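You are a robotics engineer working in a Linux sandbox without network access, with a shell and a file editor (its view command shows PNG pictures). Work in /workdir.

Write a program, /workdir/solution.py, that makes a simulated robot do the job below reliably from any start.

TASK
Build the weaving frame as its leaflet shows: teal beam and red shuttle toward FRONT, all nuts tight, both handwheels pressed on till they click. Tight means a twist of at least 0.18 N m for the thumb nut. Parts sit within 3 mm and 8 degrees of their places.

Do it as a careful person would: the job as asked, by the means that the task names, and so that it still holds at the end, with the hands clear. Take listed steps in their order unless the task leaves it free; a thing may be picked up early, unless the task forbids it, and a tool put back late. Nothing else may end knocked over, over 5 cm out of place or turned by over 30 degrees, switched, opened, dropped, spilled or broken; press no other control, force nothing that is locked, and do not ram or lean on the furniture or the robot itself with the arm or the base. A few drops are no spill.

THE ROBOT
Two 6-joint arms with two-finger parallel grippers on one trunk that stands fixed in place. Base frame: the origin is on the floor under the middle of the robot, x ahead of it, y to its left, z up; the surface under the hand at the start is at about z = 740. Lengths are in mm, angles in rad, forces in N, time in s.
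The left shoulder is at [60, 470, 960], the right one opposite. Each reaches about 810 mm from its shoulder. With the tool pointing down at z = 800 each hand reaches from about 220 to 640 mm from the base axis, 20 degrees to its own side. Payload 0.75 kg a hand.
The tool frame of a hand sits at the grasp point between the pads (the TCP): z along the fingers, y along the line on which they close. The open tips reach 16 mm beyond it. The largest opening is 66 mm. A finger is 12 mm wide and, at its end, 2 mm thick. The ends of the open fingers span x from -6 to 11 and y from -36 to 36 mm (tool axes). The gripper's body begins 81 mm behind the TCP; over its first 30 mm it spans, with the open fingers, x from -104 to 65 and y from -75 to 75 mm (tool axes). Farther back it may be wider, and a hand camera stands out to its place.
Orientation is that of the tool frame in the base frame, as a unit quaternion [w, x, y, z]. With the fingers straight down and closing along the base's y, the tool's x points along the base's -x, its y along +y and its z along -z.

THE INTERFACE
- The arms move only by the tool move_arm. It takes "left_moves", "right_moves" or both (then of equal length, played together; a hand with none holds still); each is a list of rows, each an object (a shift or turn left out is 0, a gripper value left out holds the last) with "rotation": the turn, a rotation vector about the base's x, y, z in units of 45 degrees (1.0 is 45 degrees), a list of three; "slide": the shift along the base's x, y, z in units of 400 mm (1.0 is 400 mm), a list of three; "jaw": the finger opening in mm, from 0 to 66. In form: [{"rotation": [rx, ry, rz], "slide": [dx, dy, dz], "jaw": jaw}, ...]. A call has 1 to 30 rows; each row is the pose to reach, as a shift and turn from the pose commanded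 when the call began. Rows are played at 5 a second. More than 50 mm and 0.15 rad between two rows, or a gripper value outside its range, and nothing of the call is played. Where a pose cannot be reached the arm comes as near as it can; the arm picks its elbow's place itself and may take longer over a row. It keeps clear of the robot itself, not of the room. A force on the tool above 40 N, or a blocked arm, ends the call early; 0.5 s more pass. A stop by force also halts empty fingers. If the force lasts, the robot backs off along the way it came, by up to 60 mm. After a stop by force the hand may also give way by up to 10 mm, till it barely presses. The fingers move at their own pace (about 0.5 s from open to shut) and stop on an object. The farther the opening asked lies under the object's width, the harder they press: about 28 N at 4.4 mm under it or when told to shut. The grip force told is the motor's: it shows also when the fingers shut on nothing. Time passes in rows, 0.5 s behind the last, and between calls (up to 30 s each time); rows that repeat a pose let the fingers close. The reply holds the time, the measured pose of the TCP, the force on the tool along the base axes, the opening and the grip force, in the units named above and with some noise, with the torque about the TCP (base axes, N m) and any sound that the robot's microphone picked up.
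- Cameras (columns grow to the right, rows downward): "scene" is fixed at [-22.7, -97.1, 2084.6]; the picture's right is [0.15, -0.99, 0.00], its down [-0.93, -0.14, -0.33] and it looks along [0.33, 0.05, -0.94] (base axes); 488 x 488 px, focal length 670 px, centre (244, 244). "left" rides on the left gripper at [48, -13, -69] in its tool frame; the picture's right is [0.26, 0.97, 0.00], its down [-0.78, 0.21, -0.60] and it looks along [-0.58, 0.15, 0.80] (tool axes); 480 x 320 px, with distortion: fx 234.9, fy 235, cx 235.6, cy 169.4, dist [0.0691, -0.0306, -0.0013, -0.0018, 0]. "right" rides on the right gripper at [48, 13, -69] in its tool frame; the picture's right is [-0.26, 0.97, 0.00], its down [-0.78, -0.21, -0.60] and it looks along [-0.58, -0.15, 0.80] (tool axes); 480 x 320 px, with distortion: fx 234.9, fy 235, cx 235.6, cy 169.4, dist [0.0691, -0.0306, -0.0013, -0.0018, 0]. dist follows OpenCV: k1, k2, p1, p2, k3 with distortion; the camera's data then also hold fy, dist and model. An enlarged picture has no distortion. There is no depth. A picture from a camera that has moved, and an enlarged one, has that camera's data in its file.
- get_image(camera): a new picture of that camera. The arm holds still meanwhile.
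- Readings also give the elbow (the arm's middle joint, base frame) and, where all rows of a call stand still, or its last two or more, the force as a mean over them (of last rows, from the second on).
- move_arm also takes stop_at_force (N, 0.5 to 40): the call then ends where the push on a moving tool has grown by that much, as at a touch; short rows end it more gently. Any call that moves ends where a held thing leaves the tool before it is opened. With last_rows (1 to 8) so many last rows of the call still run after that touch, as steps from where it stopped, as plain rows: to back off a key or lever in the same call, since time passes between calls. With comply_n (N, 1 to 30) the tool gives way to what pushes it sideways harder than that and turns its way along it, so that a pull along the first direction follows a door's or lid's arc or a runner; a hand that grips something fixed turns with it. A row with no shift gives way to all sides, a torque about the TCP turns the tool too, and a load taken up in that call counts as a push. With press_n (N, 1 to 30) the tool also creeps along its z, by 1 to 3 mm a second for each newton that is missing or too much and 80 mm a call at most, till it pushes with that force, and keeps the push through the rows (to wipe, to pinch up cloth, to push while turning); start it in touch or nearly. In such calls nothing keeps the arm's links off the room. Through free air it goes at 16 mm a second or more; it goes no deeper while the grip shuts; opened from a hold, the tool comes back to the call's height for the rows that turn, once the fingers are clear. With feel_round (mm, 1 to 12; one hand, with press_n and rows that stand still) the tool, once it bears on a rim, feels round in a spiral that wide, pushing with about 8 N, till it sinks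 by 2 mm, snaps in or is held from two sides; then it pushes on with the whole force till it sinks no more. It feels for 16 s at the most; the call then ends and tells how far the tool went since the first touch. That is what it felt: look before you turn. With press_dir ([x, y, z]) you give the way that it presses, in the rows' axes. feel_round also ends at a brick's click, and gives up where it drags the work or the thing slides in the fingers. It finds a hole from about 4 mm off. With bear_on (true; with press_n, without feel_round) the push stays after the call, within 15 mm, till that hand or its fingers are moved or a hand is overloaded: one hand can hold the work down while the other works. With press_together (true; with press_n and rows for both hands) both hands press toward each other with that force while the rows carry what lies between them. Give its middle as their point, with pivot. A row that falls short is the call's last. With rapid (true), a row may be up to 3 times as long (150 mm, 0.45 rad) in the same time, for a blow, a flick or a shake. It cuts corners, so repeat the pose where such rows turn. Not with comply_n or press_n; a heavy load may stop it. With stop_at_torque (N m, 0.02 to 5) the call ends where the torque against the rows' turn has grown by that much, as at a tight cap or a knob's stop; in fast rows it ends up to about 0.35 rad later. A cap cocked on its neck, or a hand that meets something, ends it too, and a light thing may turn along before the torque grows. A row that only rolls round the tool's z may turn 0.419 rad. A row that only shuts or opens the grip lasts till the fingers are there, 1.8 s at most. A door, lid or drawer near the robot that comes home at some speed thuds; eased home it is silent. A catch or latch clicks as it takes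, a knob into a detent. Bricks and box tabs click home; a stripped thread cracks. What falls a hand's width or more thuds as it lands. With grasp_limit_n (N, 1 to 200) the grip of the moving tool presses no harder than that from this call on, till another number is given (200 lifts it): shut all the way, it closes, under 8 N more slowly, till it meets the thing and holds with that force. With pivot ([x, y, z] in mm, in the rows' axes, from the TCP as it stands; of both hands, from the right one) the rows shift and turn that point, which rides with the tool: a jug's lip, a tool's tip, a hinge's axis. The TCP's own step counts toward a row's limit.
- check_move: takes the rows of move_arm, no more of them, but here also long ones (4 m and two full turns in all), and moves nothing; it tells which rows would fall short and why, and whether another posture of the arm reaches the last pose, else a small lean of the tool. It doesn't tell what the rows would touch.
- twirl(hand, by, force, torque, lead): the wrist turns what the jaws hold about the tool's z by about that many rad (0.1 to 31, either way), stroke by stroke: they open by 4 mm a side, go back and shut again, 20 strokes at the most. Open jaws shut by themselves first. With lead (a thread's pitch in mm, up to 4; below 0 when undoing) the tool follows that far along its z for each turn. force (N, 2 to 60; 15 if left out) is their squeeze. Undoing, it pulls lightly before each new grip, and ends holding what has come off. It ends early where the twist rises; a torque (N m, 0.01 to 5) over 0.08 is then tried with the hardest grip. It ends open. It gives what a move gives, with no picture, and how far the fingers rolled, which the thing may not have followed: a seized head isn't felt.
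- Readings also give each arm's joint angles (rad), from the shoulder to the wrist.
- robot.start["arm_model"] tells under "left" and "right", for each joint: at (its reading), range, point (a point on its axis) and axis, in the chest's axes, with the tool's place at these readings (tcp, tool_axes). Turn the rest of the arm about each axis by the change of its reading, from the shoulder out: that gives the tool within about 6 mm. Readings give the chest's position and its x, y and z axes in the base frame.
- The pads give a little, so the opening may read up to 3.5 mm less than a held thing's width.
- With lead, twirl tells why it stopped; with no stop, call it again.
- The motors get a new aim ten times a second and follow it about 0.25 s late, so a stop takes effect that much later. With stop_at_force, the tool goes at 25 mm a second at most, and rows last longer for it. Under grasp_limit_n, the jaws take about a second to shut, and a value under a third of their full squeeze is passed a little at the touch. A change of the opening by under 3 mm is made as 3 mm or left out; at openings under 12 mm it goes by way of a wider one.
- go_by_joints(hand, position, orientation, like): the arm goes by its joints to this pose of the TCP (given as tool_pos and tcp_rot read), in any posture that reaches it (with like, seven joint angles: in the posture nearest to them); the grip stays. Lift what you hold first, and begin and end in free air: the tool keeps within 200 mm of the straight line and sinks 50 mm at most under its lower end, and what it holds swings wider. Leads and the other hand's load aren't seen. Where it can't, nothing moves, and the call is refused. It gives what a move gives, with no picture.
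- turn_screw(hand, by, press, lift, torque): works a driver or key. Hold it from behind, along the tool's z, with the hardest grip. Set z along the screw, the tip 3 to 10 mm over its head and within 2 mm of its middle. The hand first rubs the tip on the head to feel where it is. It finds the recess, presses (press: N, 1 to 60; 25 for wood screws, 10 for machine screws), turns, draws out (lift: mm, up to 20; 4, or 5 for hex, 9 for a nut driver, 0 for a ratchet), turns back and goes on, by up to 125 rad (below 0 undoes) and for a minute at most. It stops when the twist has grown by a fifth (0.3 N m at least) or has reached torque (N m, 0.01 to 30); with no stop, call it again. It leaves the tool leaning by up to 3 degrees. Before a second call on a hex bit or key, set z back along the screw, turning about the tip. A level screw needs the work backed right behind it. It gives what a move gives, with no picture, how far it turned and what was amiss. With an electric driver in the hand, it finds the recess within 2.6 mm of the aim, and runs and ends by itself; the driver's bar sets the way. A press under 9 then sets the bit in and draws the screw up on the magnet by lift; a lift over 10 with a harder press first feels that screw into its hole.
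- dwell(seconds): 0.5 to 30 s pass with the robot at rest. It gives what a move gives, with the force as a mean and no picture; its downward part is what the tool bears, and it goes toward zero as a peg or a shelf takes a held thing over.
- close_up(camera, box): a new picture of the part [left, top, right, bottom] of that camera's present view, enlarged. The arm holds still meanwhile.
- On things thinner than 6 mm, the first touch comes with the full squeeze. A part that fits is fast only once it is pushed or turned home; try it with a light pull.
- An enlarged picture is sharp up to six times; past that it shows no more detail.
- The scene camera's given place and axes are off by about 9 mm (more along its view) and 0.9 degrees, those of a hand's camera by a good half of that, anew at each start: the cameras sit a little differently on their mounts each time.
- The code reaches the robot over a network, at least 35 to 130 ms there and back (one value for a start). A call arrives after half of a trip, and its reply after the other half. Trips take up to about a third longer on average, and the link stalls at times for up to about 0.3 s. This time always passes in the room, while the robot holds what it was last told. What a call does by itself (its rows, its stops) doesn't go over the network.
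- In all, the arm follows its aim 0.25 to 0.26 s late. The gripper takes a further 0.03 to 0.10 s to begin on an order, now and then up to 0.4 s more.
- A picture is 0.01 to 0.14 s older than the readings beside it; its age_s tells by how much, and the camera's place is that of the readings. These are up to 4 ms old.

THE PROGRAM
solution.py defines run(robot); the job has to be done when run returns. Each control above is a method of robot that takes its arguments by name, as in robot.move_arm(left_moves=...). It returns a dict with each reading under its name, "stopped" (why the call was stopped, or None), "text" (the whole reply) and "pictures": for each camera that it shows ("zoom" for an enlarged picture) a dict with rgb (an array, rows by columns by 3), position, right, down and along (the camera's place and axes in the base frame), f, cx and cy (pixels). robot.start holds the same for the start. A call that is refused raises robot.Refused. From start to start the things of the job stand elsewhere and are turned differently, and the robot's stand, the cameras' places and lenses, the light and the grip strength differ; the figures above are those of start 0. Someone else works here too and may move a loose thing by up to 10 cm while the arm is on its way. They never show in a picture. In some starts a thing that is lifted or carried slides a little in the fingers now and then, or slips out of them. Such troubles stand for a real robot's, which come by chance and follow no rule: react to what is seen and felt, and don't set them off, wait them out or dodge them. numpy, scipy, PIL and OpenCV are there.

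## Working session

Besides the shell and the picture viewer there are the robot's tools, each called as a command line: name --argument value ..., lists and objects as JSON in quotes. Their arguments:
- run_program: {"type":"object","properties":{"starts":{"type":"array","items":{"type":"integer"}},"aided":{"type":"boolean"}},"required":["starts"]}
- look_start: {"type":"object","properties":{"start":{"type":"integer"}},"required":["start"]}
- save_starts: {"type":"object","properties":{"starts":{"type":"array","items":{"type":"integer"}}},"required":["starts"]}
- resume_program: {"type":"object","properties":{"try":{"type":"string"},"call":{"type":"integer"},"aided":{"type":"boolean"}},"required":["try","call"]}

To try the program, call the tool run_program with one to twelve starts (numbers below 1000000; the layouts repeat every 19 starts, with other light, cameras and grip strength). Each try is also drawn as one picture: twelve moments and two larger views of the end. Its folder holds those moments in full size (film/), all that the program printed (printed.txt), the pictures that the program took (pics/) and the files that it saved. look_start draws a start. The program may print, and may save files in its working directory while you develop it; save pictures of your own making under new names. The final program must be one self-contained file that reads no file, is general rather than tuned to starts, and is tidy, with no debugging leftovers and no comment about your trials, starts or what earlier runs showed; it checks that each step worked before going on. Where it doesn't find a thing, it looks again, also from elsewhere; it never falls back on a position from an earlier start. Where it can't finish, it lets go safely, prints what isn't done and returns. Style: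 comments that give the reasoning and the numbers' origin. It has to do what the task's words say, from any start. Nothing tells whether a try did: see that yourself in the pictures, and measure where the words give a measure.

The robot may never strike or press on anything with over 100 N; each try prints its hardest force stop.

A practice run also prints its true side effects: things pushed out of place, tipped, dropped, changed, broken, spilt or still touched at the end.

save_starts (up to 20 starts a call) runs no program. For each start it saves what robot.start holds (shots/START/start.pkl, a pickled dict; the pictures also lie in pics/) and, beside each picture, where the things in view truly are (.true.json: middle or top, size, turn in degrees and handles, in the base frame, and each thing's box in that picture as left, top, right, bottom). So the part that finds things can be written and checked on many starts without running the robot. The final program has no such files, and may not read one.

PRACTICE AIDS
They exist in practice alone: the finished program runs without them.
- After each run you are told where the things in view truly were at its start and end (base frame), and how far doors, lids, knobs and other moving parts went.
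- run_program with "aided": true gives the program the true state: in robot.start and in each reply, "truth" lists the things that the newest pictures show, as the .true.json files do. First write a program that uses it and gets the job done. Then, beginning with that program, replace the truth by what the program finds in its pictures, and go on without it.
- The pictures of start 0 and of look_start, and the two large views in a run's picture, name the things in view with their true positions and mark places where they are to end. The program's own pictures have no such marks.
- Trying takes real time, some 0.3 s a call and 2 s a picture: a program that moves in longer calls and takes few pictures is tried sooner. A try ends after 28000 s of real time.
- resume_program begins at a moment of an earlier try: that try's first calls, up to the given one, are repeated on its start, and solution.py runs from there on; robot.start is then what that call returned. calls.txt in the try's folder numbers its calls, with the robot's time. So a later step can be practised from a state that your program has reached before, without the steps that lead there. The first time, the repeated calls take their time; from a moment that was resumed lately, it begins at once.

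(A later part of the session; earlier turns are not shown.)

```bash
cd /workdir; cat src/h_arm.py src/c_kinematics.py
```

```text
# ======================================================================================
# Moving an arm. Paths are lists of joint readings, one for each row of move_arm.
# ======================================================================================

# Limits with room for slack and zero errors; they also keep elbow and wrist from going
# straight, where the controller loses its way.
SAFE_LOW = np.array([-1.5, -1.5, 0.45, -2.0, 0.35, -2.98])
SAFE_HIGH = np.array([2.2, 1.19, 2.9, 2.0, 2.1, 2.98])
# The controller keeps the hand 29 mm off the edge (x, z) of the arms' plate, by check_move.
PLATE_EDGE, PLATE_MARGIN = np.array([152.0, 831.0]), 31.0
HAND_CORNERS = np.r_[BODY.corners, list(itertools.product((-2, 8), both(35), [FINGER_TIP]))]
WIDEST = 66.0
WHOLE_PICTURE = [0, 0, 480, 320]
# In some postures an arm is a millimetre or two off its calibration.
POSTURE_DOUBT = np.diag([0.8 ** 2] * 3 + [0.002 ** 2] * 3)


def slack(q):
    """A joint sags under the arm's weight and sticks till its aim is well ahead. The lead
    (aim less reading) at the middle of that band and the band's half width, as measured
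    by reversing each joint in many postures."""
    return (np.array([0, -12 - 13 * q[1], -9.5, 8 * q[3], 0, 0]) / 1000,
            np.array([4.3, 9.5 + 6.5 * q[1], 8.5, 3, 2.4, 6]) / 1000)


class Trouble(Exception):
    """A step did not come out as it should. A thing or a place may be named that is in doubt."""

    def __init__(self, message, suspect=None, place=None):
        super().__init__(message)
        self.suspect, self.place = suspect, place


class Arm:
    def __init__(self, robot, name, stand):
        self.robot, self.name = robot, name
        self.side = 1 if name == "left" else -1
        self.model = Calibration(self.side, stand, nominal_mount(self.side))
        self.other = self.load = self.tint = None
        self.heard = []
        self.bias = pose()  # what the last picture added to the calibration, for moves near by
        self.read(robot.start)
        self.assume(0)

    def read(self, reply):
        # The robot lists a dummy third joint. Its angles come in steps of 1.5 mrad; the
        # tool's place comes in steps of 0.1 mm, and refines them.
        q = np.delete(np.array(reply[self.name + "_joint angles"], float), 2)
        rotation = Rotation.from_quat(np.roll(reply[self.name + "_tcp_rot"], -1)).as_matrix()
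        T = links(self.side, q)[3]
        slopes = gap(T, links(self.side, q + 1e-5 * np.eye(6))[3]) / 1e-5
        weighted = slopes / np.repeat([0.05, 0.0006], 3) ** 2
        self.q = q + np.linalg.solve(weighted @ slopes.T + np.eye(6) / 0.0005 ** 2,
                                     weighted @ gap(T, pose(reply[self.name + "_tool_pos"], rotation)))
        self.opening = reply[self.name + "_width"]
        self.force, self.torque = (self.model.stand()[:3, :3] @ reply[self.name + key]
                                   for key in ("_ft_force", "_wrist_torque"))

    def assume(self, edge):
        """The robot does not tell its aim; it follows from where each joint is in its band."""
        middle, half = slack(self.q)
        self.aim = self.q + middle + edge * half

    @property
    def told(self):  #DEV
        return links(self.side, self.q)[3]  #DEV

    @property
    def tool(self):
        return self.bias @ self.model.tool(self.q)

    def spare(self, q):
        """How far these readings stay inside the arm's limits, in rad. Toward the plate that
        carries the arms, 150 mm count as one."""
        _, elbow, wrist, tool = links(self.side, q)
        forearm = carry(self.model.stand(), np.linspace(elbow[..., :3, 3], wrist[..., :3, 3], 6))
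        fouls = ((forearm[..., 0] > CUPBOARD[0] - 20) & (forearm[..., 1] < CUPBOARD[1] + 20)).any(0)
        hand = HAND_CORNERS @ tool[..., [0, 2], :3].swapaxes(-1, -2) + tool[..., None, [0, 2], 3]
        off_plate = np.linalg.norm((hand - PLATE_EDGE).clip(0), axis=-1).min(-1) - PLATE_MARGIN
        return np.minimum(np.minimum(q - SAFE_LOW, SAFE_HIGH - q).min(-1), off_plate / 150) - 9 * fouls

    def reaches(self, poses):
        return self.spare(self.model.joints(poses))

    def outline(self):
        """Points on the hand and its load, in the tool frame."""
        parts = [BODY_SKIN, finger_points(self.opening)]
        if self.load is not None:
            parts.append(carry(self.load.T, SKINS[self.load.name]))
        return np.concatenate(parts)

    def off_other(self, poses, points):
        """How near these points of the tool frame come to the other hand, at each pose."""
        T = inverse(self.other.tool) @ poses
        moved = points[::3] @ T[:, :3, :3].swapaxes(1, 2) + T[:, None, :3, 3]
        beyond = [np.maximum(solid.corners.min(0) - moved, moved - solid.corners.max(0)).clip(0)
                  for solid in BODY.solids + fingers_shape(self.other.opening).solids]
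        return np.linalg.norm(beyond, axis=-1).min((0, 2))

    def off_other_arm(self, q):
        """How near the middle lines of the two forearms and wrists come, at these readings."""
        def spine(arm, q):
            _, elbow, wrist, tool = (T[..., :3, 3] for T in links(arm.side, q))
            return np.r_[np.linspace(elbow, wrist, 5), np.linspace(wrist, tool, 5)[1:3]]

        return np.linalg.norm(spine(self, q)[:, :, None] - spine(self.other, self.other.q), axis=3).min((0, 2))

    def riders(self, tool):
        riders = [(Thing("fingers", fingers_shape(self.opening)), tool)]
        return riders + ([] if self.load is None else [(self.load, tool @ self.load.T)])

    def rows(self, aims, jaw=None):
        steps = gap(links(self.side, self.aim)[3], links(self.side, np.array(aims))[3])
        self.aim = aims[-1]
        grip = {} if jaw is None else {"jaw": float(np.clip(jaw, 0, WIDEST))}
        return [{"slide": list(step[:3] / 400), "rotation": list(step[3:] / (np.pi / 4)), **grip}
                for step in steps]

    def listen(self, reply):
        for line in reply["text"].splitlines():
            if line.startswith("heard"):
                self.heard += re.findall("snap|click|pop", line)
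        return reply

    def note(self, reply):
        """Takes in a reply's readings for both arms."""
        for arm in (self, self.other):
            arm.read(reply)
        if reply["stopped"] or "out of reach" in reply["text"]:
            self.assume(0)
        return self.listen(reply)

    def send(self, rows, **options):
        try:
            return self.note(self.robot.move_arm(**{self.name + "_moves": rows}, **options))
        except self.robot.Refused as refusal:
            self.assume(0)
            raise Trouble(f"a move was refused: {refusal}") from None

    def play(self, aims, jaw=None, **options):
        """Runs through these aims, in as many calls as it takes, unless a call is stopped."""
        for first in range(0, len(aims), 30):
            reply = self.send(self.rows(aims[first:first + 30], jaw), **options)
            if reply["stopped"]:
                break
        return reply

    def aims(self, path):
        """Aims for a path: each joint is led to the edge of its band, the way it is going.
        Also returns the edges at the end."""
        middle, half = slack(self.q)
        edge, last, aims = np.clip((self.aim - self.q - middle) / half, -1, 1), self.q, []
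        for q in path:
            edge, last = np.clip(edge + (q - last) / 0.003, -1, 1), q
            middle, half = slack(q)
            aims.append(q + middle + edge * half)
        return aims, edge

    def follow(self, path, jaw=None, **options):
        """Runs a path through free air."""
        aims, edge = self.aims(path)
        reply = self.play(aims, jaw, **options)
        if not reply["stopped"]:
            self.assume(edge)
        log('   follow', self.name, len(path), gap(self.tool, self.bias @ self.model.tool(path[-1])) * [1, 1, 1, 1e3, 1e3, 1e3], self.force)  #DEV
        return reply

    def paced(self, knots, pace):
        """A path through joint knots, eased at both ends. pace: mm a row at the most; a turn
        of 0.1 rad counts as 36 mm, which keeps rows within 50 mm and 0.15 rad."""
        knots = np.array([self.q] + list(knots))
        fine = np.concatenate([np.linspace(a, b, 2 + int(np.abs(b - a).max() / 0.03))[1:]
                               for a, b in zip(knots, knots[1:])])
        fine = np.r_[[self.q], fine]
        tools = links(self.side, fine)[3]
        steps = gap(tools[:-1], tools[1:])
        lengths = np.maximum(np.linalg.norm(steps[:, :3], axis=1),
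                             360 * np.linalg.norm(steps[:, 3:], axis=1)) + 1e-9
        way = np.r_[0, np.cumsum(lengths)]
        count = int(np.ceil(way[-1] / pace)) + 2 * (way[-1] > 12)
        speeds = np.minimum(np.minimum(np.arange(count) + 1, count - np.arange(count)) / 2.5, 1)
        marks = np.cumsum(speeds) / speeds.sum() * way[-1]
        return np.stack([np.interp(marks, way, column) for column in fine.T], 1)

    def straight(self, *poses):
        """Joint knots along straight lines through these tool poses."""
        knots = []
        for start, end in zip((self.tool,) + poses, poses):
            step = gap(start, end)
            shares = np.linspace(0, 1, 2 + int(max(size_of(step)) / 8))[1:]
            knots += [nudge(start, step * share) for share in shares]
        return self.model.joints(inverse(self.bias) @ np.array(knots))

    def line(self, *poses, pace=20.0, **options):
        return self.follow(self.paced(self.straight(*poses), pace), **options)

    def jog(self, change, rows=1, **options):
        """Adds to the aim of each joint."""
        return self.play(np.linspace(self.aim, self.aim + change, rows + 1)[1:], **options)

    @property
    def rolled(self):
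        """The hand's turn about its own axis, clockwise as seen from behind."""
        return -self.side * self.q[5]

    def roll(self, by, **options):
        return self.jog(-self.side * by * np.eye(6)[5], int(abs(by) / 0.4) + 1, **options)

    def ease(self):
        """Takes the aim back to where the arm is, so that it stops pushing."""
        return self.jog(self.q + slack(self.q)[0] - self.aim, 3)

    def press(self, way, force, turns=np.zeros((12, 3)), **options):
        """Creeps in a direction till the hand pushes with that force, turning as it does."""
        axes = self.model.stand()[:3, :3]
        rows = [{"rotation": list(vector)} for vector in turns @ axes / (np.pi / 4)]
        reply = self.send(rows, press_n=force, press_dir=list(way @ axes), **options)
        self.assume(0)
        return reply

    def relax(self):
        """After a press the aim lies an unknown way beyond the hand: it is drawn back, by 1 mm
        for each newton at a time, till the hand bears no more than friction accounts for."""
        for _ in range(12):
            if np.linalg.norm(self.force) < 6:
                break
            self.jog(self.model.joints(pose(self.force.clip(-20, 20)) @ self.model.tool(self.q)) - self.q)
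        self.assume(0)

    def home_in(self, T, within=2.5, tries=4):
        """Corrects the pose till the readings put the tool that near. Returns the miss."""
        for _ in range(tries):
            far, turned = size_of(gap(self.tool, T))
            if far < within and turned < within / 2:
                break
            self.line(T)
        return size_of(gap(self.tool, T))[0]

    def steer(self, T, point, rise=False):
        """One fine step that brings a point of the tool frame, and the tool's turn about the
        upright, to where they are at pose T. Waist and elbow stick within 3 to 4 mm, so they
        are left alone: the shoulder sets the height, and the light wrist does the rest."""
        free, at = [1, 3, 4, 5], pose(point)
        tools = self.bias @ self.model.tool(self.q + 1e-5 * np.eye(6)[free]) @ at
        slopes = gap(self.tool @ at, tools)[:, [0, 1, 2, 5]] / 1e-5
        miss = gap(self.tool @ at, T @ at)[[0, 1, 2, 5]]
        log('   steer', gap(self.tool @ at, T @ at) * [1, 1, 1, 1e3, 1e3, 1e3], 1e3 * (self.aim - self.q), self.force)  #DEV
        miss[2] = miss[2] if rise else min(miss[2], 0)
        miss *= (0.7, 0.7, 0.8, 0.7)  # the wrist creeps on, so a full step would overshoot
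        change = np.zeros(6)
        change[free] = np.linalg.solve(slopes.T, miss)
        # To reverse, the shoulder's aim has to cross its whole band first.
        middle, half = slack(self.q)
        lead, way = (self.aim - self.q - middle)[1], -np.sign(miss[2])
        if lead * way < 0:
            change[1] += 0.8 * way * half[1] - lead
        return self.jog(change)

    def grip(self, opening, **options):
        return self.play([self.aim], jaw=opening, **options)

    def shoot(self, box=WHOLE_PICTURE):
        """An enlarged picture has no distortion, so even the whole view is taken as one."""
        return self.listen(self.robot.close_up(camera=self.name, box=list(box)))["pictures"]["zoom"]

    def look(self, picture=None):
        """A view from where the hand is, placed by the mat's grid where it shows. Every
        such view also improves the arm's calibration."""
        picture = self.shoot() if picture is None else picture
        # The camera's given pose is finer than the joint readings, which are rounded.
        self.q = joints_for(self.side, camera_pose(picture) @ inverse(nominal_mount(self.side)))
        view = View(picture, self.model.camera(self.q), self.tint)
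        self.tint, expected = view.tint, view.T
        spread = self.model.camera_doubt(self.q)
        doubt = None
        if np.trace(spread[3:, 3:]) < 0.012 ** 2:
            doubt = trace_grid(view, 25 * spread)
        if doubt is None and np.trace(spread[3:, 3:]) > 0.006 ** 2:
            view.T = guess_from_grid(view)
            doubt = trace_grid(view, np.diag([10.0 ** 2] * 3 + [0.05 ** 2] * 3))
            if doubt is not None and not self.model.poses:
                count_squares(view)
        miss = gap(expected, view.T)
        view.placed = doubt is not None and miss @ np.linalg.solve(spread + doubt, miss) < 120
        if view.placed:
            self.model.learn(self.q, view.T, doubt)
            expected = self.model.camera(self.q)
            share = POSTURE_DOUBT @ np.linalg.inv(POSTURE_DOUBT + doubt)
            self.bias = nudge(expected, share @ gap(expected, view.T)) @ inverse(expected)
        view.T = self.bias @ self.model.camera(self.q)
        view.riders = self.riders(self.tool) + self.other.riders(self.other.tool)
        view.riders.append((Thing("body", BODY), self.other.tool))
        log('look', self.name, view.placed, np.round(miss * [1, 1, 1, 1e3, 1e3, 1e3], 1), doubt is not None and round(float(miss @ np.linalg.solve(spread + doubt, miss))), view=view)  #DEV
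        return view

# ======================================================================================
# The arms' geometry, from robot.start["arm_model"] and the cameras' data.
# ======================================================================================

SHOULDER = np.array([60.0, 470.0, 960.0])  # the left one; the right is its mirror image
UPPER_ARM, FOREARM, HAND = np.array([60.0, 0.0, 300.0]), 300.0, 199.8
LOWEST = np.array([-3.054, -1.815, 0.035, -3.054, -1.83, -3.054])
HIGHEST = np.array([3.054, 1.2217, 3.107, 3.054, 2.2, 3.054])
CAMERA_AT = np.array([47.8, -13.0, -69.3])  # left camera in its tool frame
CAMERA_AXES = np.array([[0.2563, 0.9666, 0], [-0.7753, 0.2055, -0.5972], [-0.5772, 0.153, 0.8021]])


def hinge(axis, angles):
    """Turns about the y (1) or z (2) axis, one matrix for each angle."""
    a, b = (axis + 1) % 3, (axis + 2) % 3
    T = np.tile(np.eye(4), np.shape(angles) + (1, 1))
    T[..., a, a] = T[..., b, b] = np.cos(angles)
    T[..., b, a], T[..., a, b] = np.sin(angles), -np.sin(angles)
    return T


def links(side, q):
    """Shoulder, elbow, wrist and tool poses in the robot's frame; side is 1 for left."""
    shoulder = pose(SHOULDER * (1, side, 1)) @ hinge(2, -side * q[..., 0]) @ hinge(1, q[..., 1])
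    elbow = shoulder @ pose(UPPER_ARM) @ hinge(1, q[..., 2])
    wrist = elbow @ shift(z=FOREARM) @ hinge(2, -side * q[..., 3]) @ hinge(1, q[..., 4])
    return shoulder, elbow, wrist, wrist @ hinge(2, -side * q[..., 5]) @ shift(z=HAND)


def joints_for(side, T):
    """Joint angles, elbow up, for tool poses in the robot's frame. A pose that is too far
    away gives a straight arm."""
    w = T[..., :3, 3] - T[..., :3, 2] * HAND - SHOULDER * (1, side, 1)
    heading, out = np.arctan2(w[..., 1], w[..., 0]), np.hypot(w[..., 0], w[..., 1])
    upper, crank = np.linalg.norm(UPPER_ARM), np.arctan2(UPPER_ARM[0], UPPER_ARM[2])
    cosine = ((w ** 2).sum(-1) - upper ** 2 - FOREARM ** 2) / (2 * upper * FOREARM)
    bend = np.arccos(np.clip(cosine, -1, 1))
    lift = (np.arctan2(out, w[..., 2]) - crank
            - np.arctan2(FOREARM * np.sin(bend), upper + FOREARM * np.cos(bend)))
    M = hinge(1, -lift - bend - crank) @ hinge(2, -heading) @ T
    return np.stack([-side * heading, lift, bend + crank,
                     -side * np.arctan2(M[..., 1, 2], M[..., 0, 2]),
                     np.arccos(np.clip(M[..., 2, 2], -1, 1)),
                     -side * np.arctan2(M[..., 2, 1], -M[..., 2, 0])], -1)


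def nominal_mount(side):
    axes = CAMERA_AXES * (1, side, 1) * np.array([[side], [1], [1]])
    return pose(CAMERA_AT * (1, side, 1), Rotation.from_matrix(axes.T).as_matrix())


class Calibration:
    """Where an arm's tool truly is, in the mat's frame, for given joint readings.

    Unknown are a zero error for each joint, the sag of three joints under the arm's
    weight, the robot's place by the mat and the camera's seat on the gripper. They are
    fitted anew to all camera poses that have been measured on the mat's grid."""

    SPREAD = np.r_[[0.04] * 6, [0.01] * 3, 30, 30, 4, 0.004, 0.004, 0.04, [0.4] * 3, [0.004] * 3]

    def __init__(self, side, stand, mount):
        self.side, self.first_stand, self.first_mount = side, stand, mount
        self.values = np.zeros(len(self.SPREAD))
        self.doubt = np.diag(self.SPREAD ** 2)
        self.readings, self.poses, self.weights = [], [], []

    def stand(self, values=None):
        values = self.values if values is None else values
        return nudge(self.first_stand, values[9:15])

    def mount(self, values=None):
        values = self.values if values is None else values
        return nudge(self.first_mount, values[15:])

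    def error(self, q, values=None):
        values = self.values if values is None else values
        upper = np.sin(q[..., 1] + 0.2)
        fore = np.sin(q[..., 1] + q[..., 2])
        hand = np.sin(q[..., 1] + q[..., 2] + q[..., 4])
        error = np.zeros(q.shape) + values[:6]
        error[..., 1] += values[6] * (upper + fore / 2 - 1.2)
        error[..., 2] += values[7] * (fore + hand / 4 - 1.0)
        error[..., 4] += values[8] * hand
        return error

    def tool(self, q, values=None):
        return self.stand(values) @ links(self.side, q + self.error(q, values))[3]

    def camera(self, q, values=None):
        return self.tool(q, values) @ self.mount(values)

    def joints(self, T):
        """The readings at which the tool truly has these poses."""
        true = joints_for(self.side, inverse(self.stand()) @ T)
        return true - self.error(true - self.error(true))

    def slopes(self, q):
        camera = self.camera(q)
        return np.stack([gap(camera, self.camera(q, self.values + step)) / 1e-5
                         for step in np.eye(len(self.values)) * 1e-5], -1)

    def camera_doubt(self, q):
        slopes = self.slopes(q)
        return slopes @ self.doubt @ slopes.T + MODEL_DOUBT

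    def learn(self, q, camera, doubt):
        self.readings.append(q)
        self.poses.append(camera)
        self.weights.append(np.linalg.inv(doubt + MODEL_DOUBT))
        q, poses, weights = (np.array(v) for v in (self.readings, self.poses, self.weights))
        for round_ in range(3):
            miss, slopes = gap(self.camera(q), poses), self.slopes(q)
            # After the first round, poses that disagree with the rest lose their say.
            odd = np.einsum("ni,nij,nj->n", miss, weights, miss) * (round_ > 0)
            weighted = (weights / (1 + odd / 40)[:, None, None]) @ slopes
            information = np.einsum("nia,nib->ab", weighted, slopes) + np.diag(self.SPREAD ** -2)
            push = np.einsum("nia,ni->a", weighted, miss) - self.values / self.SPREAD ** 2
            self.doubt = np.linalg.inv(information)
            self.values = self.values + self.doubt @ push


# What the fitted model leaves over: 0.3 mm and 0.1 degrees.
MODEL_DOUBT = np.diag([0.3 ** 2] * 3 + [0.0015 ** 2] * 3)
```

```bash
cd /workdir; cat src/j_grasps.py src/i_bench.py
```

```text
# ======================================================================================
# The ways to hold each part, and which of them an arm can use at a given place.
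# ======================================================================================

PINCH = np.array([3.4, 0.0, 13.0])  # between the fingertips, 3 mm short of their ends
HOVER = 45.0  # so far off a grasp, the fingers are clear of the part
ALL_ROUND = range(-165, 181, 15)
ASLANT = (-55, -45, -30, -15, 0, 15, 30, 45, 55)
# How far each finger opens beyond the part, the margin that it then keeps from other things,
# and the cost of that. Costs count in about a half of what it takes to move a part once.
PLAYS = [(9.0, 3.5, 0.0), (6.0, 2.0, 0.3), (4.0, 2.0, 0.6), (3.0, 0.8, 1.2)]


def grasps_at(point, closing, width, leans, deeper=0.0, cost=0.0):
    """Tool poses that pinch a part at a point, leaning about the closing line by so many
    degrees, with the camera on either side. Round parts are taken deeper in the fingers."""
    for lean, flip in itertools.product(leans, (1, -1)):
        pointing = turn(closing * lean * DEG) @ (EY if closing[2] else -EZ)
        axes = np.c_[np.cross(flip * closing, pointing), flip * closing, pointing]
        yield pose(point - axes @ (PINCH - EZ * deeper), axes), width, cost


class Grasps:
    def __init__(self, name, axis, folds, *families):
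        """The part looks the same after each of so many turns about the axis: its twins."""
        self.twins = np.array([spin(axis, 2 * np.pi * k / folds) for k in range(folds)])
        # The gripper's body must keep off the part itself, too.
        kept = [grasp for grasp in itertools.chain(*families) if all(
            (carry(grasp[0], BODY_SKIN) @ s.normals.T - s.offsets).max(1).min() > 6
            for s in SHAPES[name].solids)]
        self.poses, self.widths, self.costs = (np.array(column) for column in zip(*kept))

    def nearest(self, tool, number):
        """The number and twin of the grasp that comes nearest to a tool pose in the part's
        frame. The present number stands unless another is clearly nearer."""
        pinches = (self.twins @ self.poses[:, None] @ pose(PINCH)).reshape(-1, 4, 4)
        off = np.linalg.norm(gap(pinches, tool @ pose(PINCH)) * (1, 1, 1, 60, 60, 60), axis=1)
        off = off.reshape(len(self.poses), -1)
        off[number] -= 4
        number, twin = np.unravel_index(off.argmin(), off.shape)
        return number, self.twins[twin]


def beam_grasps(name):
    return Grasps(name, EY, 36, *[grasps_at((0, y, 0), EX, 29, ASLANT[1:-1], 5, abs(y) / 60)
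                                  for y in (-25, 0, 25)])


def slat_grasps(name, z, width):
    return Grasps(name, EZ, 2, *[grasps_at((0, y, z), EX, width, ASLANT, 0, abs(y) / 80)
                                 for y in (-40, -20, 0, 20, 40)])


# For turning, a nut lies along the wrist's last joint, in the middle of the pads: near their
# edge it is squeezed out as the twist grows.
NUT_TWIRL = shift(3, 0, 21.5) @ DOWN
# A side is held by one of the posts between its slots.
POSTS = [(-46.5, 0.5), (-15.5, 0.0), (15.5, 0.0), (46.5, 0.5)]
GRASPS = {
    "side": Grasps("side", EZ, 2, *[grasps_at((x, 0, 33), EY, 20, ASLANT, 0, cost)
                                    for x, cost in POSTS]),
    "teal beam": beam_grasps("teal beam"),
    "cream beam": beam_grasps("cream beam"),
    # Held by its ends, a cap can be rolled upright.
    "cap": Grasps("cap", EZ, 1, grasps_at((14, 0, 6.5), EY, 20, ALL_ROUND),
                  grasps_at((15, 0, 6.5), EX, 56, ALL_ROUND, 0, 0.4),
                  grasps_at((8, 0, 6), EZ, 12, ALL_ROUND, 0, 0.4)),
    "nut": Grasps("nut", EZ, 12, grasps_at((0, 0, 9), EY, 25.5, ALL_ROUND, 2.5),
                  [(NUT_TWIRL, 25.5, 0.0)]),
    "wheel": Grasps("wheel", EY, 24, grasps_at((0, -1, -2), EX, 39.8, range(-90, 91, 15))),
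    "heddle": slat_grasps("heddle", 70, 8),
    "shed stick": slat_grasps("shed stick", 21, 6),
    "shuttle": slat_grasps("shuttle", 22, 6),
}


def backed_off(tools, distance):
    """Tool poses moved off their grasps, as steeply upward as the fingers' faces allow."""
    closing, moved = tools[..., :3, 1], tools.copy()
    moved[..., :3, 3] += distance * unit(EZ - closing * closing[..., 2:])
    return moved


def strain(arm, tools):
    """The cost of these tool poses for the arm, regardless of what stands about. It grows
    with the tool's lean, the camera's, and toward the limits of the joints."""
    spare = np.minimum(arm.reaches(tools), arm.reaches(backed_off(tools, HOVER)))
    steep = -tools[:, 2, 2]
    sight = -tools[:, 2, :3] @ unit(PINCH - arm.model.mount()[:3, 3])
    cost = 1.5 * (1 - steep) + 1.2 * (1 - sight) + 0.8 * np.clip(1 - spare / 0.25, 0, 1) ** 2
    return np.where(spare > 0.01, cost, np.inf)


def squeeze(tools, width, heights):
    """The cost of fitting the hand in at these poses, and the opening to come in with."""
    cost, opening = np.full(len(tools), np.inf), np.zeros(len(tools))
    left = np.flatnonzero(heights.clear(tools, BODY_SKIN, 6.0))
    for play, margin, price in PLAYS:
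        wide = min(width + 2 * play, WIDEST)
        fits = heights.clear(tools[left], finger_points(wide), margin)
        cost[left[fits]], opening[left[fits]] = price, wide
        left = left[~fits]
    return cost, opening


def bearable(arm, tools, heights):
    """The plan's margins are there to take up what a load lies off its intended grasp.
    Whether these true tool poses stay within them."""
    return (arm.reaches(tools) > -0.03) & heights.clear(tools, BODY_SKIN, 0.8)


def holds(arm, name, stances, heights, wanted=True):
    """The cost of holding a part at each stance, by each grasp, as each of its twins.
    Without an arm, only the hand is considered."""
    grasps = GRASPS[name]
    tools = np.array(stances)[:, None, None] @ (grasps.twins @ grasps.poses[:, None])
    # The tool leans by 57 degrees at the most, and its closing line by 33.
    able = (tools[..., 2, 2] < -0.55) & (np.abs(tools[..., 2, 1]) < 0.55)
    able &= np.asarray(wanted)[..., None]
    cost = np.where(able, grasps.costs[:, None], np.inf)
    if arm is not None and able.any():
        cost[able] += strain(arm, tools[able])
    for width in set(grasps.widths):
        some = np.isfinite(cost) & (grasps.widths == width)[:, None]
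        cost[some] += squeeze(tools[some], width, heights)[0]
    return cost


# ======================================================================================
# The leaflet's steps, and planning how a part gets to its seat.
# ======================================================================================

AXLE_Z = BOARD + SLOTS[2][2] + 6  # a beam's stubs, 12 mm thick, lie on the floors of their slots
SIDE_TOP = BOARD + SIDE_HEIGHT
WHEEL_Y = -89.0
CORNERS = list(itertools.product(both(STUD_X), both(STUD_Y)))
STEPS = [
    [("side", shift(0, y, BOARD)) for y in both(STUD_Y)],
    [("teal beam", shift(-BEAM_X, 0, AXLE_Z)), ("cream beam", shift(BEAM_X, 0, AXLE_Z))],
    [("cap", flat(x, y, SIDE_TOP, np.pi * (x > 0))) for x, y in CORNERS],
    [("nut", shift(x, y, SIDE_TOP + CAP_HEIGHT)) for x, y in CORNERS],
    [("wheel", shift(x, WHEEL_Y, AXLE_Z)) for x in both(BEAM_X)],
    [("heddle", shift(z=BOARD + SLOTS[0][2]))],
    [("shuttle", shift(-STICK_X, 0, BOARD + SLOTS[1][2])),
     ("shed stick", shift(STICK_X, 0, BOARD + SLOTS[1][2]))],
]
# The heddle leaves a finger little room, so the sticks are let go this far above their seats.
# A nut slips on its stud's tip by some 2.5 mm before the thread takes.
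LET_GO = {"shuttle": 7.0, "shed stick": 7.0, "nut": 6.5}
# How a part can be set down on the mat for a while, and at what cost.
PARKING = {
    "side": [(UPRIGHT, 0)],
    "cap": [(UPRIGHT, 0), (ON_SIDE, 0.3), (ON_OTHER_SIDE, 0.3)],
    "nut": [(UPRIGHT, 0), (ON_SIDE, 2)],
    "wheel": [(ON_SIDE, 0.5), (ON_OTHER_SIDE, 0.5)],
}
MOVE_COST = 2.0


class Seat:
    def __init__(self, step, name, T):
        self.step, self.name, self.T = step, name, T
        self.part, self.tried = None, False
        self.done = False  # a nut has to be tight as well

    @property
    def last_held(self):
        """The part's pose when the hand lets go, in the base's frame."""
        return shift(z=LET_GO.get(self.name, 0)) @ self.T

    @property
    def grasps(self):
        """Which grasps will do: a nut is turned about the tool's own axis, and a wheel is
        pushed from behind."""
        poses = GRASPS[self.name].poses
        if self.name == "nut":
            return np.arange(len(poses)) == len(poses) - 1
        return (poses[:, 1, 2] > 0.2) | (self.name != "wheel")


class Move:
    """One arm takes a part by a grasp and sets it down at a goal: a seat or a parking place."""

    def __init__(self, cost, arm, part, number, twin, goal, seat):
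        self.cost, self.arm, self.part, self.goal, self.seat = cost, arm, part, goal, seat
        grasps, self.number = GRASPS[part.name], number
        self.grasp, self.width = grasps.poses[number], grasps.widths[number]
        self.twin = grasps.twins[twin]


def parking_places(name, heights, base, rng, count):
    """Random free places on the mat and on the base's board, and what it costs to use each."""
    places, costs = [], []
    for (rest, cost), (ground, half, share) in itertools.product(PARKING.get(name, ()), (
            (pose(), MAT_HALF, 1.0), (base @ shift(z=BOARD), np.array([45, 45]), 0.3))):
        rest = rest @ pose(-SHAPES[name].middle)
        rest[2, 3] -= carry(rest, SHAPES[name].corners)[:, 2].min()
        poses = hinge(2, rng.uniform(-np.pi, np.pi, 12 * count))
        poses[:, :2, 3] = rng.uniform(-1, 1, (len(poses), 2)) * half
        poses = ground @ poses @ rest
        spots = SKINS[name] @ poses[:, :3, :3].swapaxes(1, 2) + poses[:, None, :3, 3]
        free = heights.under(spots, 12.0) < ground[2, 3] + 7.5
        free &= (np.abs(spots[..., :2]) < MAT_HALF - 8).all(2)
        chosen = poses[free.all(1)][:int(share * count / (1 + 2 * cost))]
        places += list(chosen)
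        costs += [cost] * len(chosen)
    return places, np.array(costs, float)


def plan_move(bench, part, seats, places=(), prices=()):
    """The first move on the cheapest way of a part to one of the seats, by way of these
    parking places if that helps. With no seats, the way ends at a parking place."""
    heights, name = bench.heights([part]), part.name
    stances = [bench.base.T @ seat.last_held for seat in seats] + list(places)
    numbers = np.arange(len(GRASPS[name].poses))
    taking, setting = [], []  # by arm, grasp and twin; by arm, stance and grasp
    for arm in bench.arms:
        cost = holds(arm, name, [part.world], heights, arm.load is None and part.holder is None)[0]
        if part.holder is arm:
            cost[part.grasp] = 0
        taking.append(cost + [[bench.grudges[part, arm, number]] for number in numbers])
        # A relay may go on by any grasp; otherwise only those count that can be had now.
        wanted = np.array([seat.grasps for seat in seats] + [numbers >= 0] * len(places))
        if not (len(seats) and len(places)):
            wanted &= np.isfinite(cost).any(1)
        cost = holds(arm, name, stances, heights, wanted)
        if part.holder is arm:
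            tools = (np.array(stances)[:, None] @ GRASPS[name].twins @ inverse(part.T)).reshape(-1, 4, 4)
            cost[:, part.grasp][~bearable(arm, tools, heights).reshape(len(stances), -1)] = np.inf
        setting.append(cost.min(2))
    taking, setting = np.array(taking), np.array(setting)
    for k, seat in enumerate(seats):
        setting[:, k] += [[bench.hindrance(arm, seat)] for arm in bench.arms]
    prices = np.r_[np.zeros(len(seats)), prices]
    to_go = np.where(np.arange(len(stances)) < (len(seats) or len(stances)), 0, np.inf)
    for _ in range(3):
        onward = (setting + (to_go + prices)[:, None]).min(1) + MOVE_COST
        to_go = np.minimum(to_go, (setting + onward[:, None]).min((0, 2)))
    arriving = setting + (to_go + prices)[:, None] + MOVE_COST
    total = taking + arriving.min(1)[..., None]
    a, number, twin = np.unravel_index(total.argmin(), total.shape)
    k = arriving[a, :, number].argmin()
    return Move(total.min(), bench.arms[a], part, number, twin, stances[k],
                seats[k] if k < len(seats) else None)

# ======================================================================================
# The bench: what is known of the room, getting about in it, and looking at things.
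# ======================================================================================

DOWN = spin(EY, np.pi)  # the tool pointing down, its camera on the robot's side
REST = np.array([0.7, -0.62, 2.2, 0.0, 1.56, 0.7])  # folded beside the mat, hand high
MAT_OVER_FLOOR = 749.0  # the table's 740 and the mat's 9; the calibration refines it


class Bench:
    def __init__(self, robot):
        self.robot = robot
        mat = find_mat(robot.start["pictures"]["scene"], MAT_OVER_FLOOR)
        self.arms = [Arm(robot, name, inverse(mat)) for name in ("left", "right")]
        self.arms[0].other, self.arms[1].other = self.arms[::-1]
        self.fixtures = [Thing(name, SHAPES[name], pose()) for name in ("mat", "table")]
        self.parts = [Thing(name, SHAPES[name]) for name, kind in KINDS.items()
                      for _ in range(kind[0])]
        self.base = self.parts[0]

    @property
    def things(self):
        return self.fixtures + [part for part in self.parts if part.T is not None]

    def heights(self, without=(), more=()):
        placed = [(t.shape, t.T) for t in self.things
                  if t.holder is None and t not in without and t.name != "table"]
        if any(part.T is None for part in self.parts):  # then keep over the tallest of them
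            placed.append((Shape([box(both(260), both(430), (0, 95), "wood")]), pose()))
        return Heights(self.arms[0].model.stand(), placed + list(more))

    def route(self, arm, goal):
        """Joint knots to the goal that keep clear, by way of raised poses if need be."""
        points, heights = arm.outline(), self.heights()

        def raised(q, lift):
            T = arm.model.tool(q)
            inward = unit((arm.model.stand() @ links(arm.side, q)[0] - T)[:3, 3] * (1, 1, 0))
            poses = np.array([pose(EZ * lift + inward * pull) @ T for pull in (0, 20, 50, 90)])
            able = np.flatnonzero(arm.reaches(poses) > 0)
            return [arm.model.joints(poses[able[0]])] if lift and len(able) else []

        lifts = sorted(itertools.product((0, 25, 50, 90, 140), repeat=2), key=sum)
        for margin, (first, last) in itertools.product((12.0, 6.0), lifts):
            knots = [arm.q] + raised(arm.q, first) + raised(goal, last) + [goal]
            path = np.concatenate([np.linspace(a, b, 2 + int(np.abs(b - a).max() / 0.015))
                                   for a, b in zip(knots, knots[1:])])
            poses, spare = arm.model.tool(path), arm.spare(path)
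            # The ends may be tighter than the way between them, and straight up is always out.
            starting, ending = (np.linalg.norm(gap(poses, T)[:, :3], axis=1) < 2 * margin
                                for T in (poses[0], poses[-1]))
            if (spare.min() >= min(spare[0] - 0.01, 0)
                    and heights.clear(poses[~starting & ~ending], points, margin).all()
                    and heights.clear(poses[ending | starting & (first == 0)], points, 0.8).all()):
                apart = arm.off_other(poses, points)
                if apart.min() >= min(apart[[0, -1]].min() - 3, 2 * margin):
                    return knots[1:]
        raise Trouble(f"no free way for the {arm.name} arm")

    def travel(self, arm, goal, jaw=None):
        """Takes an arm to these joint readings through free air."""
        knots = self.route(arm, goal)
        arm.bias = pose()
        reply = arm.follow(arm.paced(knots, 36 if arm.load is None else 26), jaw)
        if reply["stopped"] or np.abs(arm.q - goal).max() > 0.08:
            log('travel', arm.q - goal)  #DEV
            raise Trouble(f"the {arm.name} arm was held up on its way")

    def rest(self, arm):
        if np.abs(arm.q - REST).max() > 0.1:
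            self.travel(arm, REST)

    def outlooks(self, arm, target, distance):
        """The joint readings and tool poses that show a point ahead of the fingers, with the
        heading and the two leans of each, and how steeply it looks down."""
        mount = arm.model.mount()
        spot = carry(mount, unit(np.array([0, -0.36, 1])) * distance)  # clear of the fingers
        out = unit((target - carry(arm.model.stand(), SHOULDER * (1, arm.side, 1))) * (1, 1, 0))
        choices = np.array(list(itertools.product(
            range(-180, 180, 15), range(-30, 61, 10), range(-30, 31, 15)))) * DEG
        tilts = Rotation.from_rotvec(choices[:, 1:2] * np.cross(out, EZ) + choices[:, 2:] * out)
        poses = hinge(2, choices[:, 0]) @ DOWN
        poses[:, :3, :3] = tilts.as_matrix() @ poses[:, :3, :3]
        poses[:, :3, 3] = target - poses[:, :3, :3] @ spot
        steepness = -unit(target - (poses @ mount)[:, :3, 3])[:, 2]
        good = (arm.reaches(poses) > 0.02) & (steepness > 0.45)
        return arm.model.joints(poses)[good], poses[good], choices[good], steepness[good]

    def viewpoints(self, arm, target, distance, heading=None, lean=(0, 0)):
        """Joint readings that show a point, best first."""
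        q, poses, choices, steepness = self.outlooks(arm, target, distance)
        cost = np.linalg.norm(choices[:, 1:] - np.array(lean) * DEG, axis=1) + 3 * (1 - steepness)
        cost += (0.15 * np.abs(q - arm.q).max(1) if heading is None
                 else 0.7 * np.abs(wrap(choices[:, 0] - heading * DEG)))
        good = np.argsort(cost)[:120]
        return q[good[self.heights().clear(poses[good], arm.outline(), 12.0)]]

    def view_of(self, arm, target, distance, heading=None, lean=(0, 0)):
        """Goes and looks at a point. Returns None if this arm cannot get it in view."""
        for farther in (1.0, 1.25, 1.6):
            goals = self.viewpoints(arm, np.array(target, float), distance * farther, heading, lean)
            if len(goals):
                self.rest(arm.other)
                self.travel(arm, goals[0], WIDEST if arm.load is None else None)
                return arm.look()
        return None

    def calibrate(self, arm):
        """Finds the camera's seat and the arm's errors. Returns views of its half of the mat."""
        side = arm.side
        self.rest(arm.other)
        # The first view takes in a corner of the mat, which tells the bold squares apart.
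        self.travel(arm, self.viewpoints(arm, np.array([-120, side * 290.0, 0]), 290, 0)[0])
        shots = []
        for opening in (22.0, 42.0, WIDEST):
            arm.grip(opening)
            shots.append((arm.shoot(), arm.opening))
        arm.model.first_mount, agrees = find_mount(side, shots)
        log('mount', arm.name, gap(nominal_mount(side), arm.model.first_mount) * [1, 1, 1, 1e3, 1e3, 1e3], agrees)  #DEV
        if not arm.look(shots[-1][0]).placed:
            for distance, heading in ((220, 0), (200, 30), (240, -30), (170, 0)):
                view = self.view_of(arm, (-125, side * 305, 0), distance, side * heading)
                if view is not None and view.placed:
                    break
            else:
                raise Trouble(f"the {arm.name} hand's camera does not make out the mat's grid")
        # Headings and leans differ, so that each joint's error shows.
        views = [self.view_of(arm, (x, side * y, 0), 250, side * heading, (ahead, side * aside))
                 for x, y, heading, ahead, aside in (
                     (-110, 200, 0, 0, 0), (-70, 320, 60, -10, 15), (70, 320, 15, 0, -15),
                     (90, 200, -30, 10, 0), (0, 200, -75, 20, 15), (-120, 50, -30, 10, -15),
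                     (60, 30, 0, 20, 0))]
        return [view for view in views if view is not None]

    def unfold(self):
        """From wherever they start, both arms go outward, level or rising, to their rests."""
        paths = [arm.paced(arm.straight(arm.model.tool(REST)), 36) for arm in self.arms]
        count = max(len(path) for path in paths)
        rows = {arm.name + "_moves": arm.rows(arm.aims(np.r_[path, [REST] * count][:count])[0], WIDEST)
                for arm, path in zip(self.arms, paths)}
        self.arms[0].note(self.robot.move_arm(**rows))

    def nearest_arms(self, point):
        """The arms that have empty hands, the nearer one first."""
        shoulders = {arm: carry(arm.model.stand(), SHOULDER * (1, arm.side, 1)) for arm in self.arms}
        return sorted((arm for arm in self.arms if arm.load is None),
                      key=lambda arm: np.linalg.norm(shoulders[arm] - point))

    def look_at(self, point, distance, heading=None):
        for arm in self.nearest_arms(point):
            view = self.view_of(arm, point, distance, heading)
            if view is not None:
                return view
        return None

    def haunts(self, name):
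        """The poses at which a part is looked for first."""
        return [pose(place) for place in HOLDERS.get(name, ())]

    def find_all(self, parts, views, near=None):
        """Finds the parts whose places are unknown. While some stay missing, it goes and
        looks where the views show least, first round the place where they last were."""
        spots = np.array(list(itertools.product(range(-180, 181, 30), range(-360, 421, 30), [0.0])))
        wanted = np.ones(len(spots))
        if near is not None:
            wanted += 8 * (np.linalg.norm((spots - near)[:, :2], axis=1) < 130)
        close = np.linalg.norm(spots[:, None] - spots, axis=2) < 75
        views, counted = list(views), 0
        for round_ in range(16):
            for name in KINDS:
                missing = [part for part in parts if part.name == name and part.T is None]
                if missing and views:
                    for part in search(missing, self.haunts(name), views, self.things, self.arms[0].model.stand()):
                        log('found', name, part.merit, part.middle.round(1), part.T[:3, 2], round(yaw_of(part.T) / DEG))  #DEV
            missing = [part.name for part in parts if part.T is None]
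            if not missing:
                return
            for view in views[counted:]:
                depth, pixels = view.depth(spots), view.project(spots)
                met = cast(view.stage(self.things), view.T[:3, 3], view.rays(pixels))[0]
                wanted[view.holds(pixels, 15) & (met > depth - 25) & (depth < 380)] *= 0.3
            counted = len(views)
            spot = np.argmax(close @ wanted)
            wanted[close[spot]] *= 0.5
            view = self.look_at(spots[spot], 230, (0, 50, -50)[round_ % 3])
            views += [view] * (view is not None)
        raise Trouble("not to be found: " + ", ".join(missing))

    def survey(self):
        self.unfold()
        self.find_all(self.parts, [view for arm in self.arms for view in self.calibrate(arm)])
```

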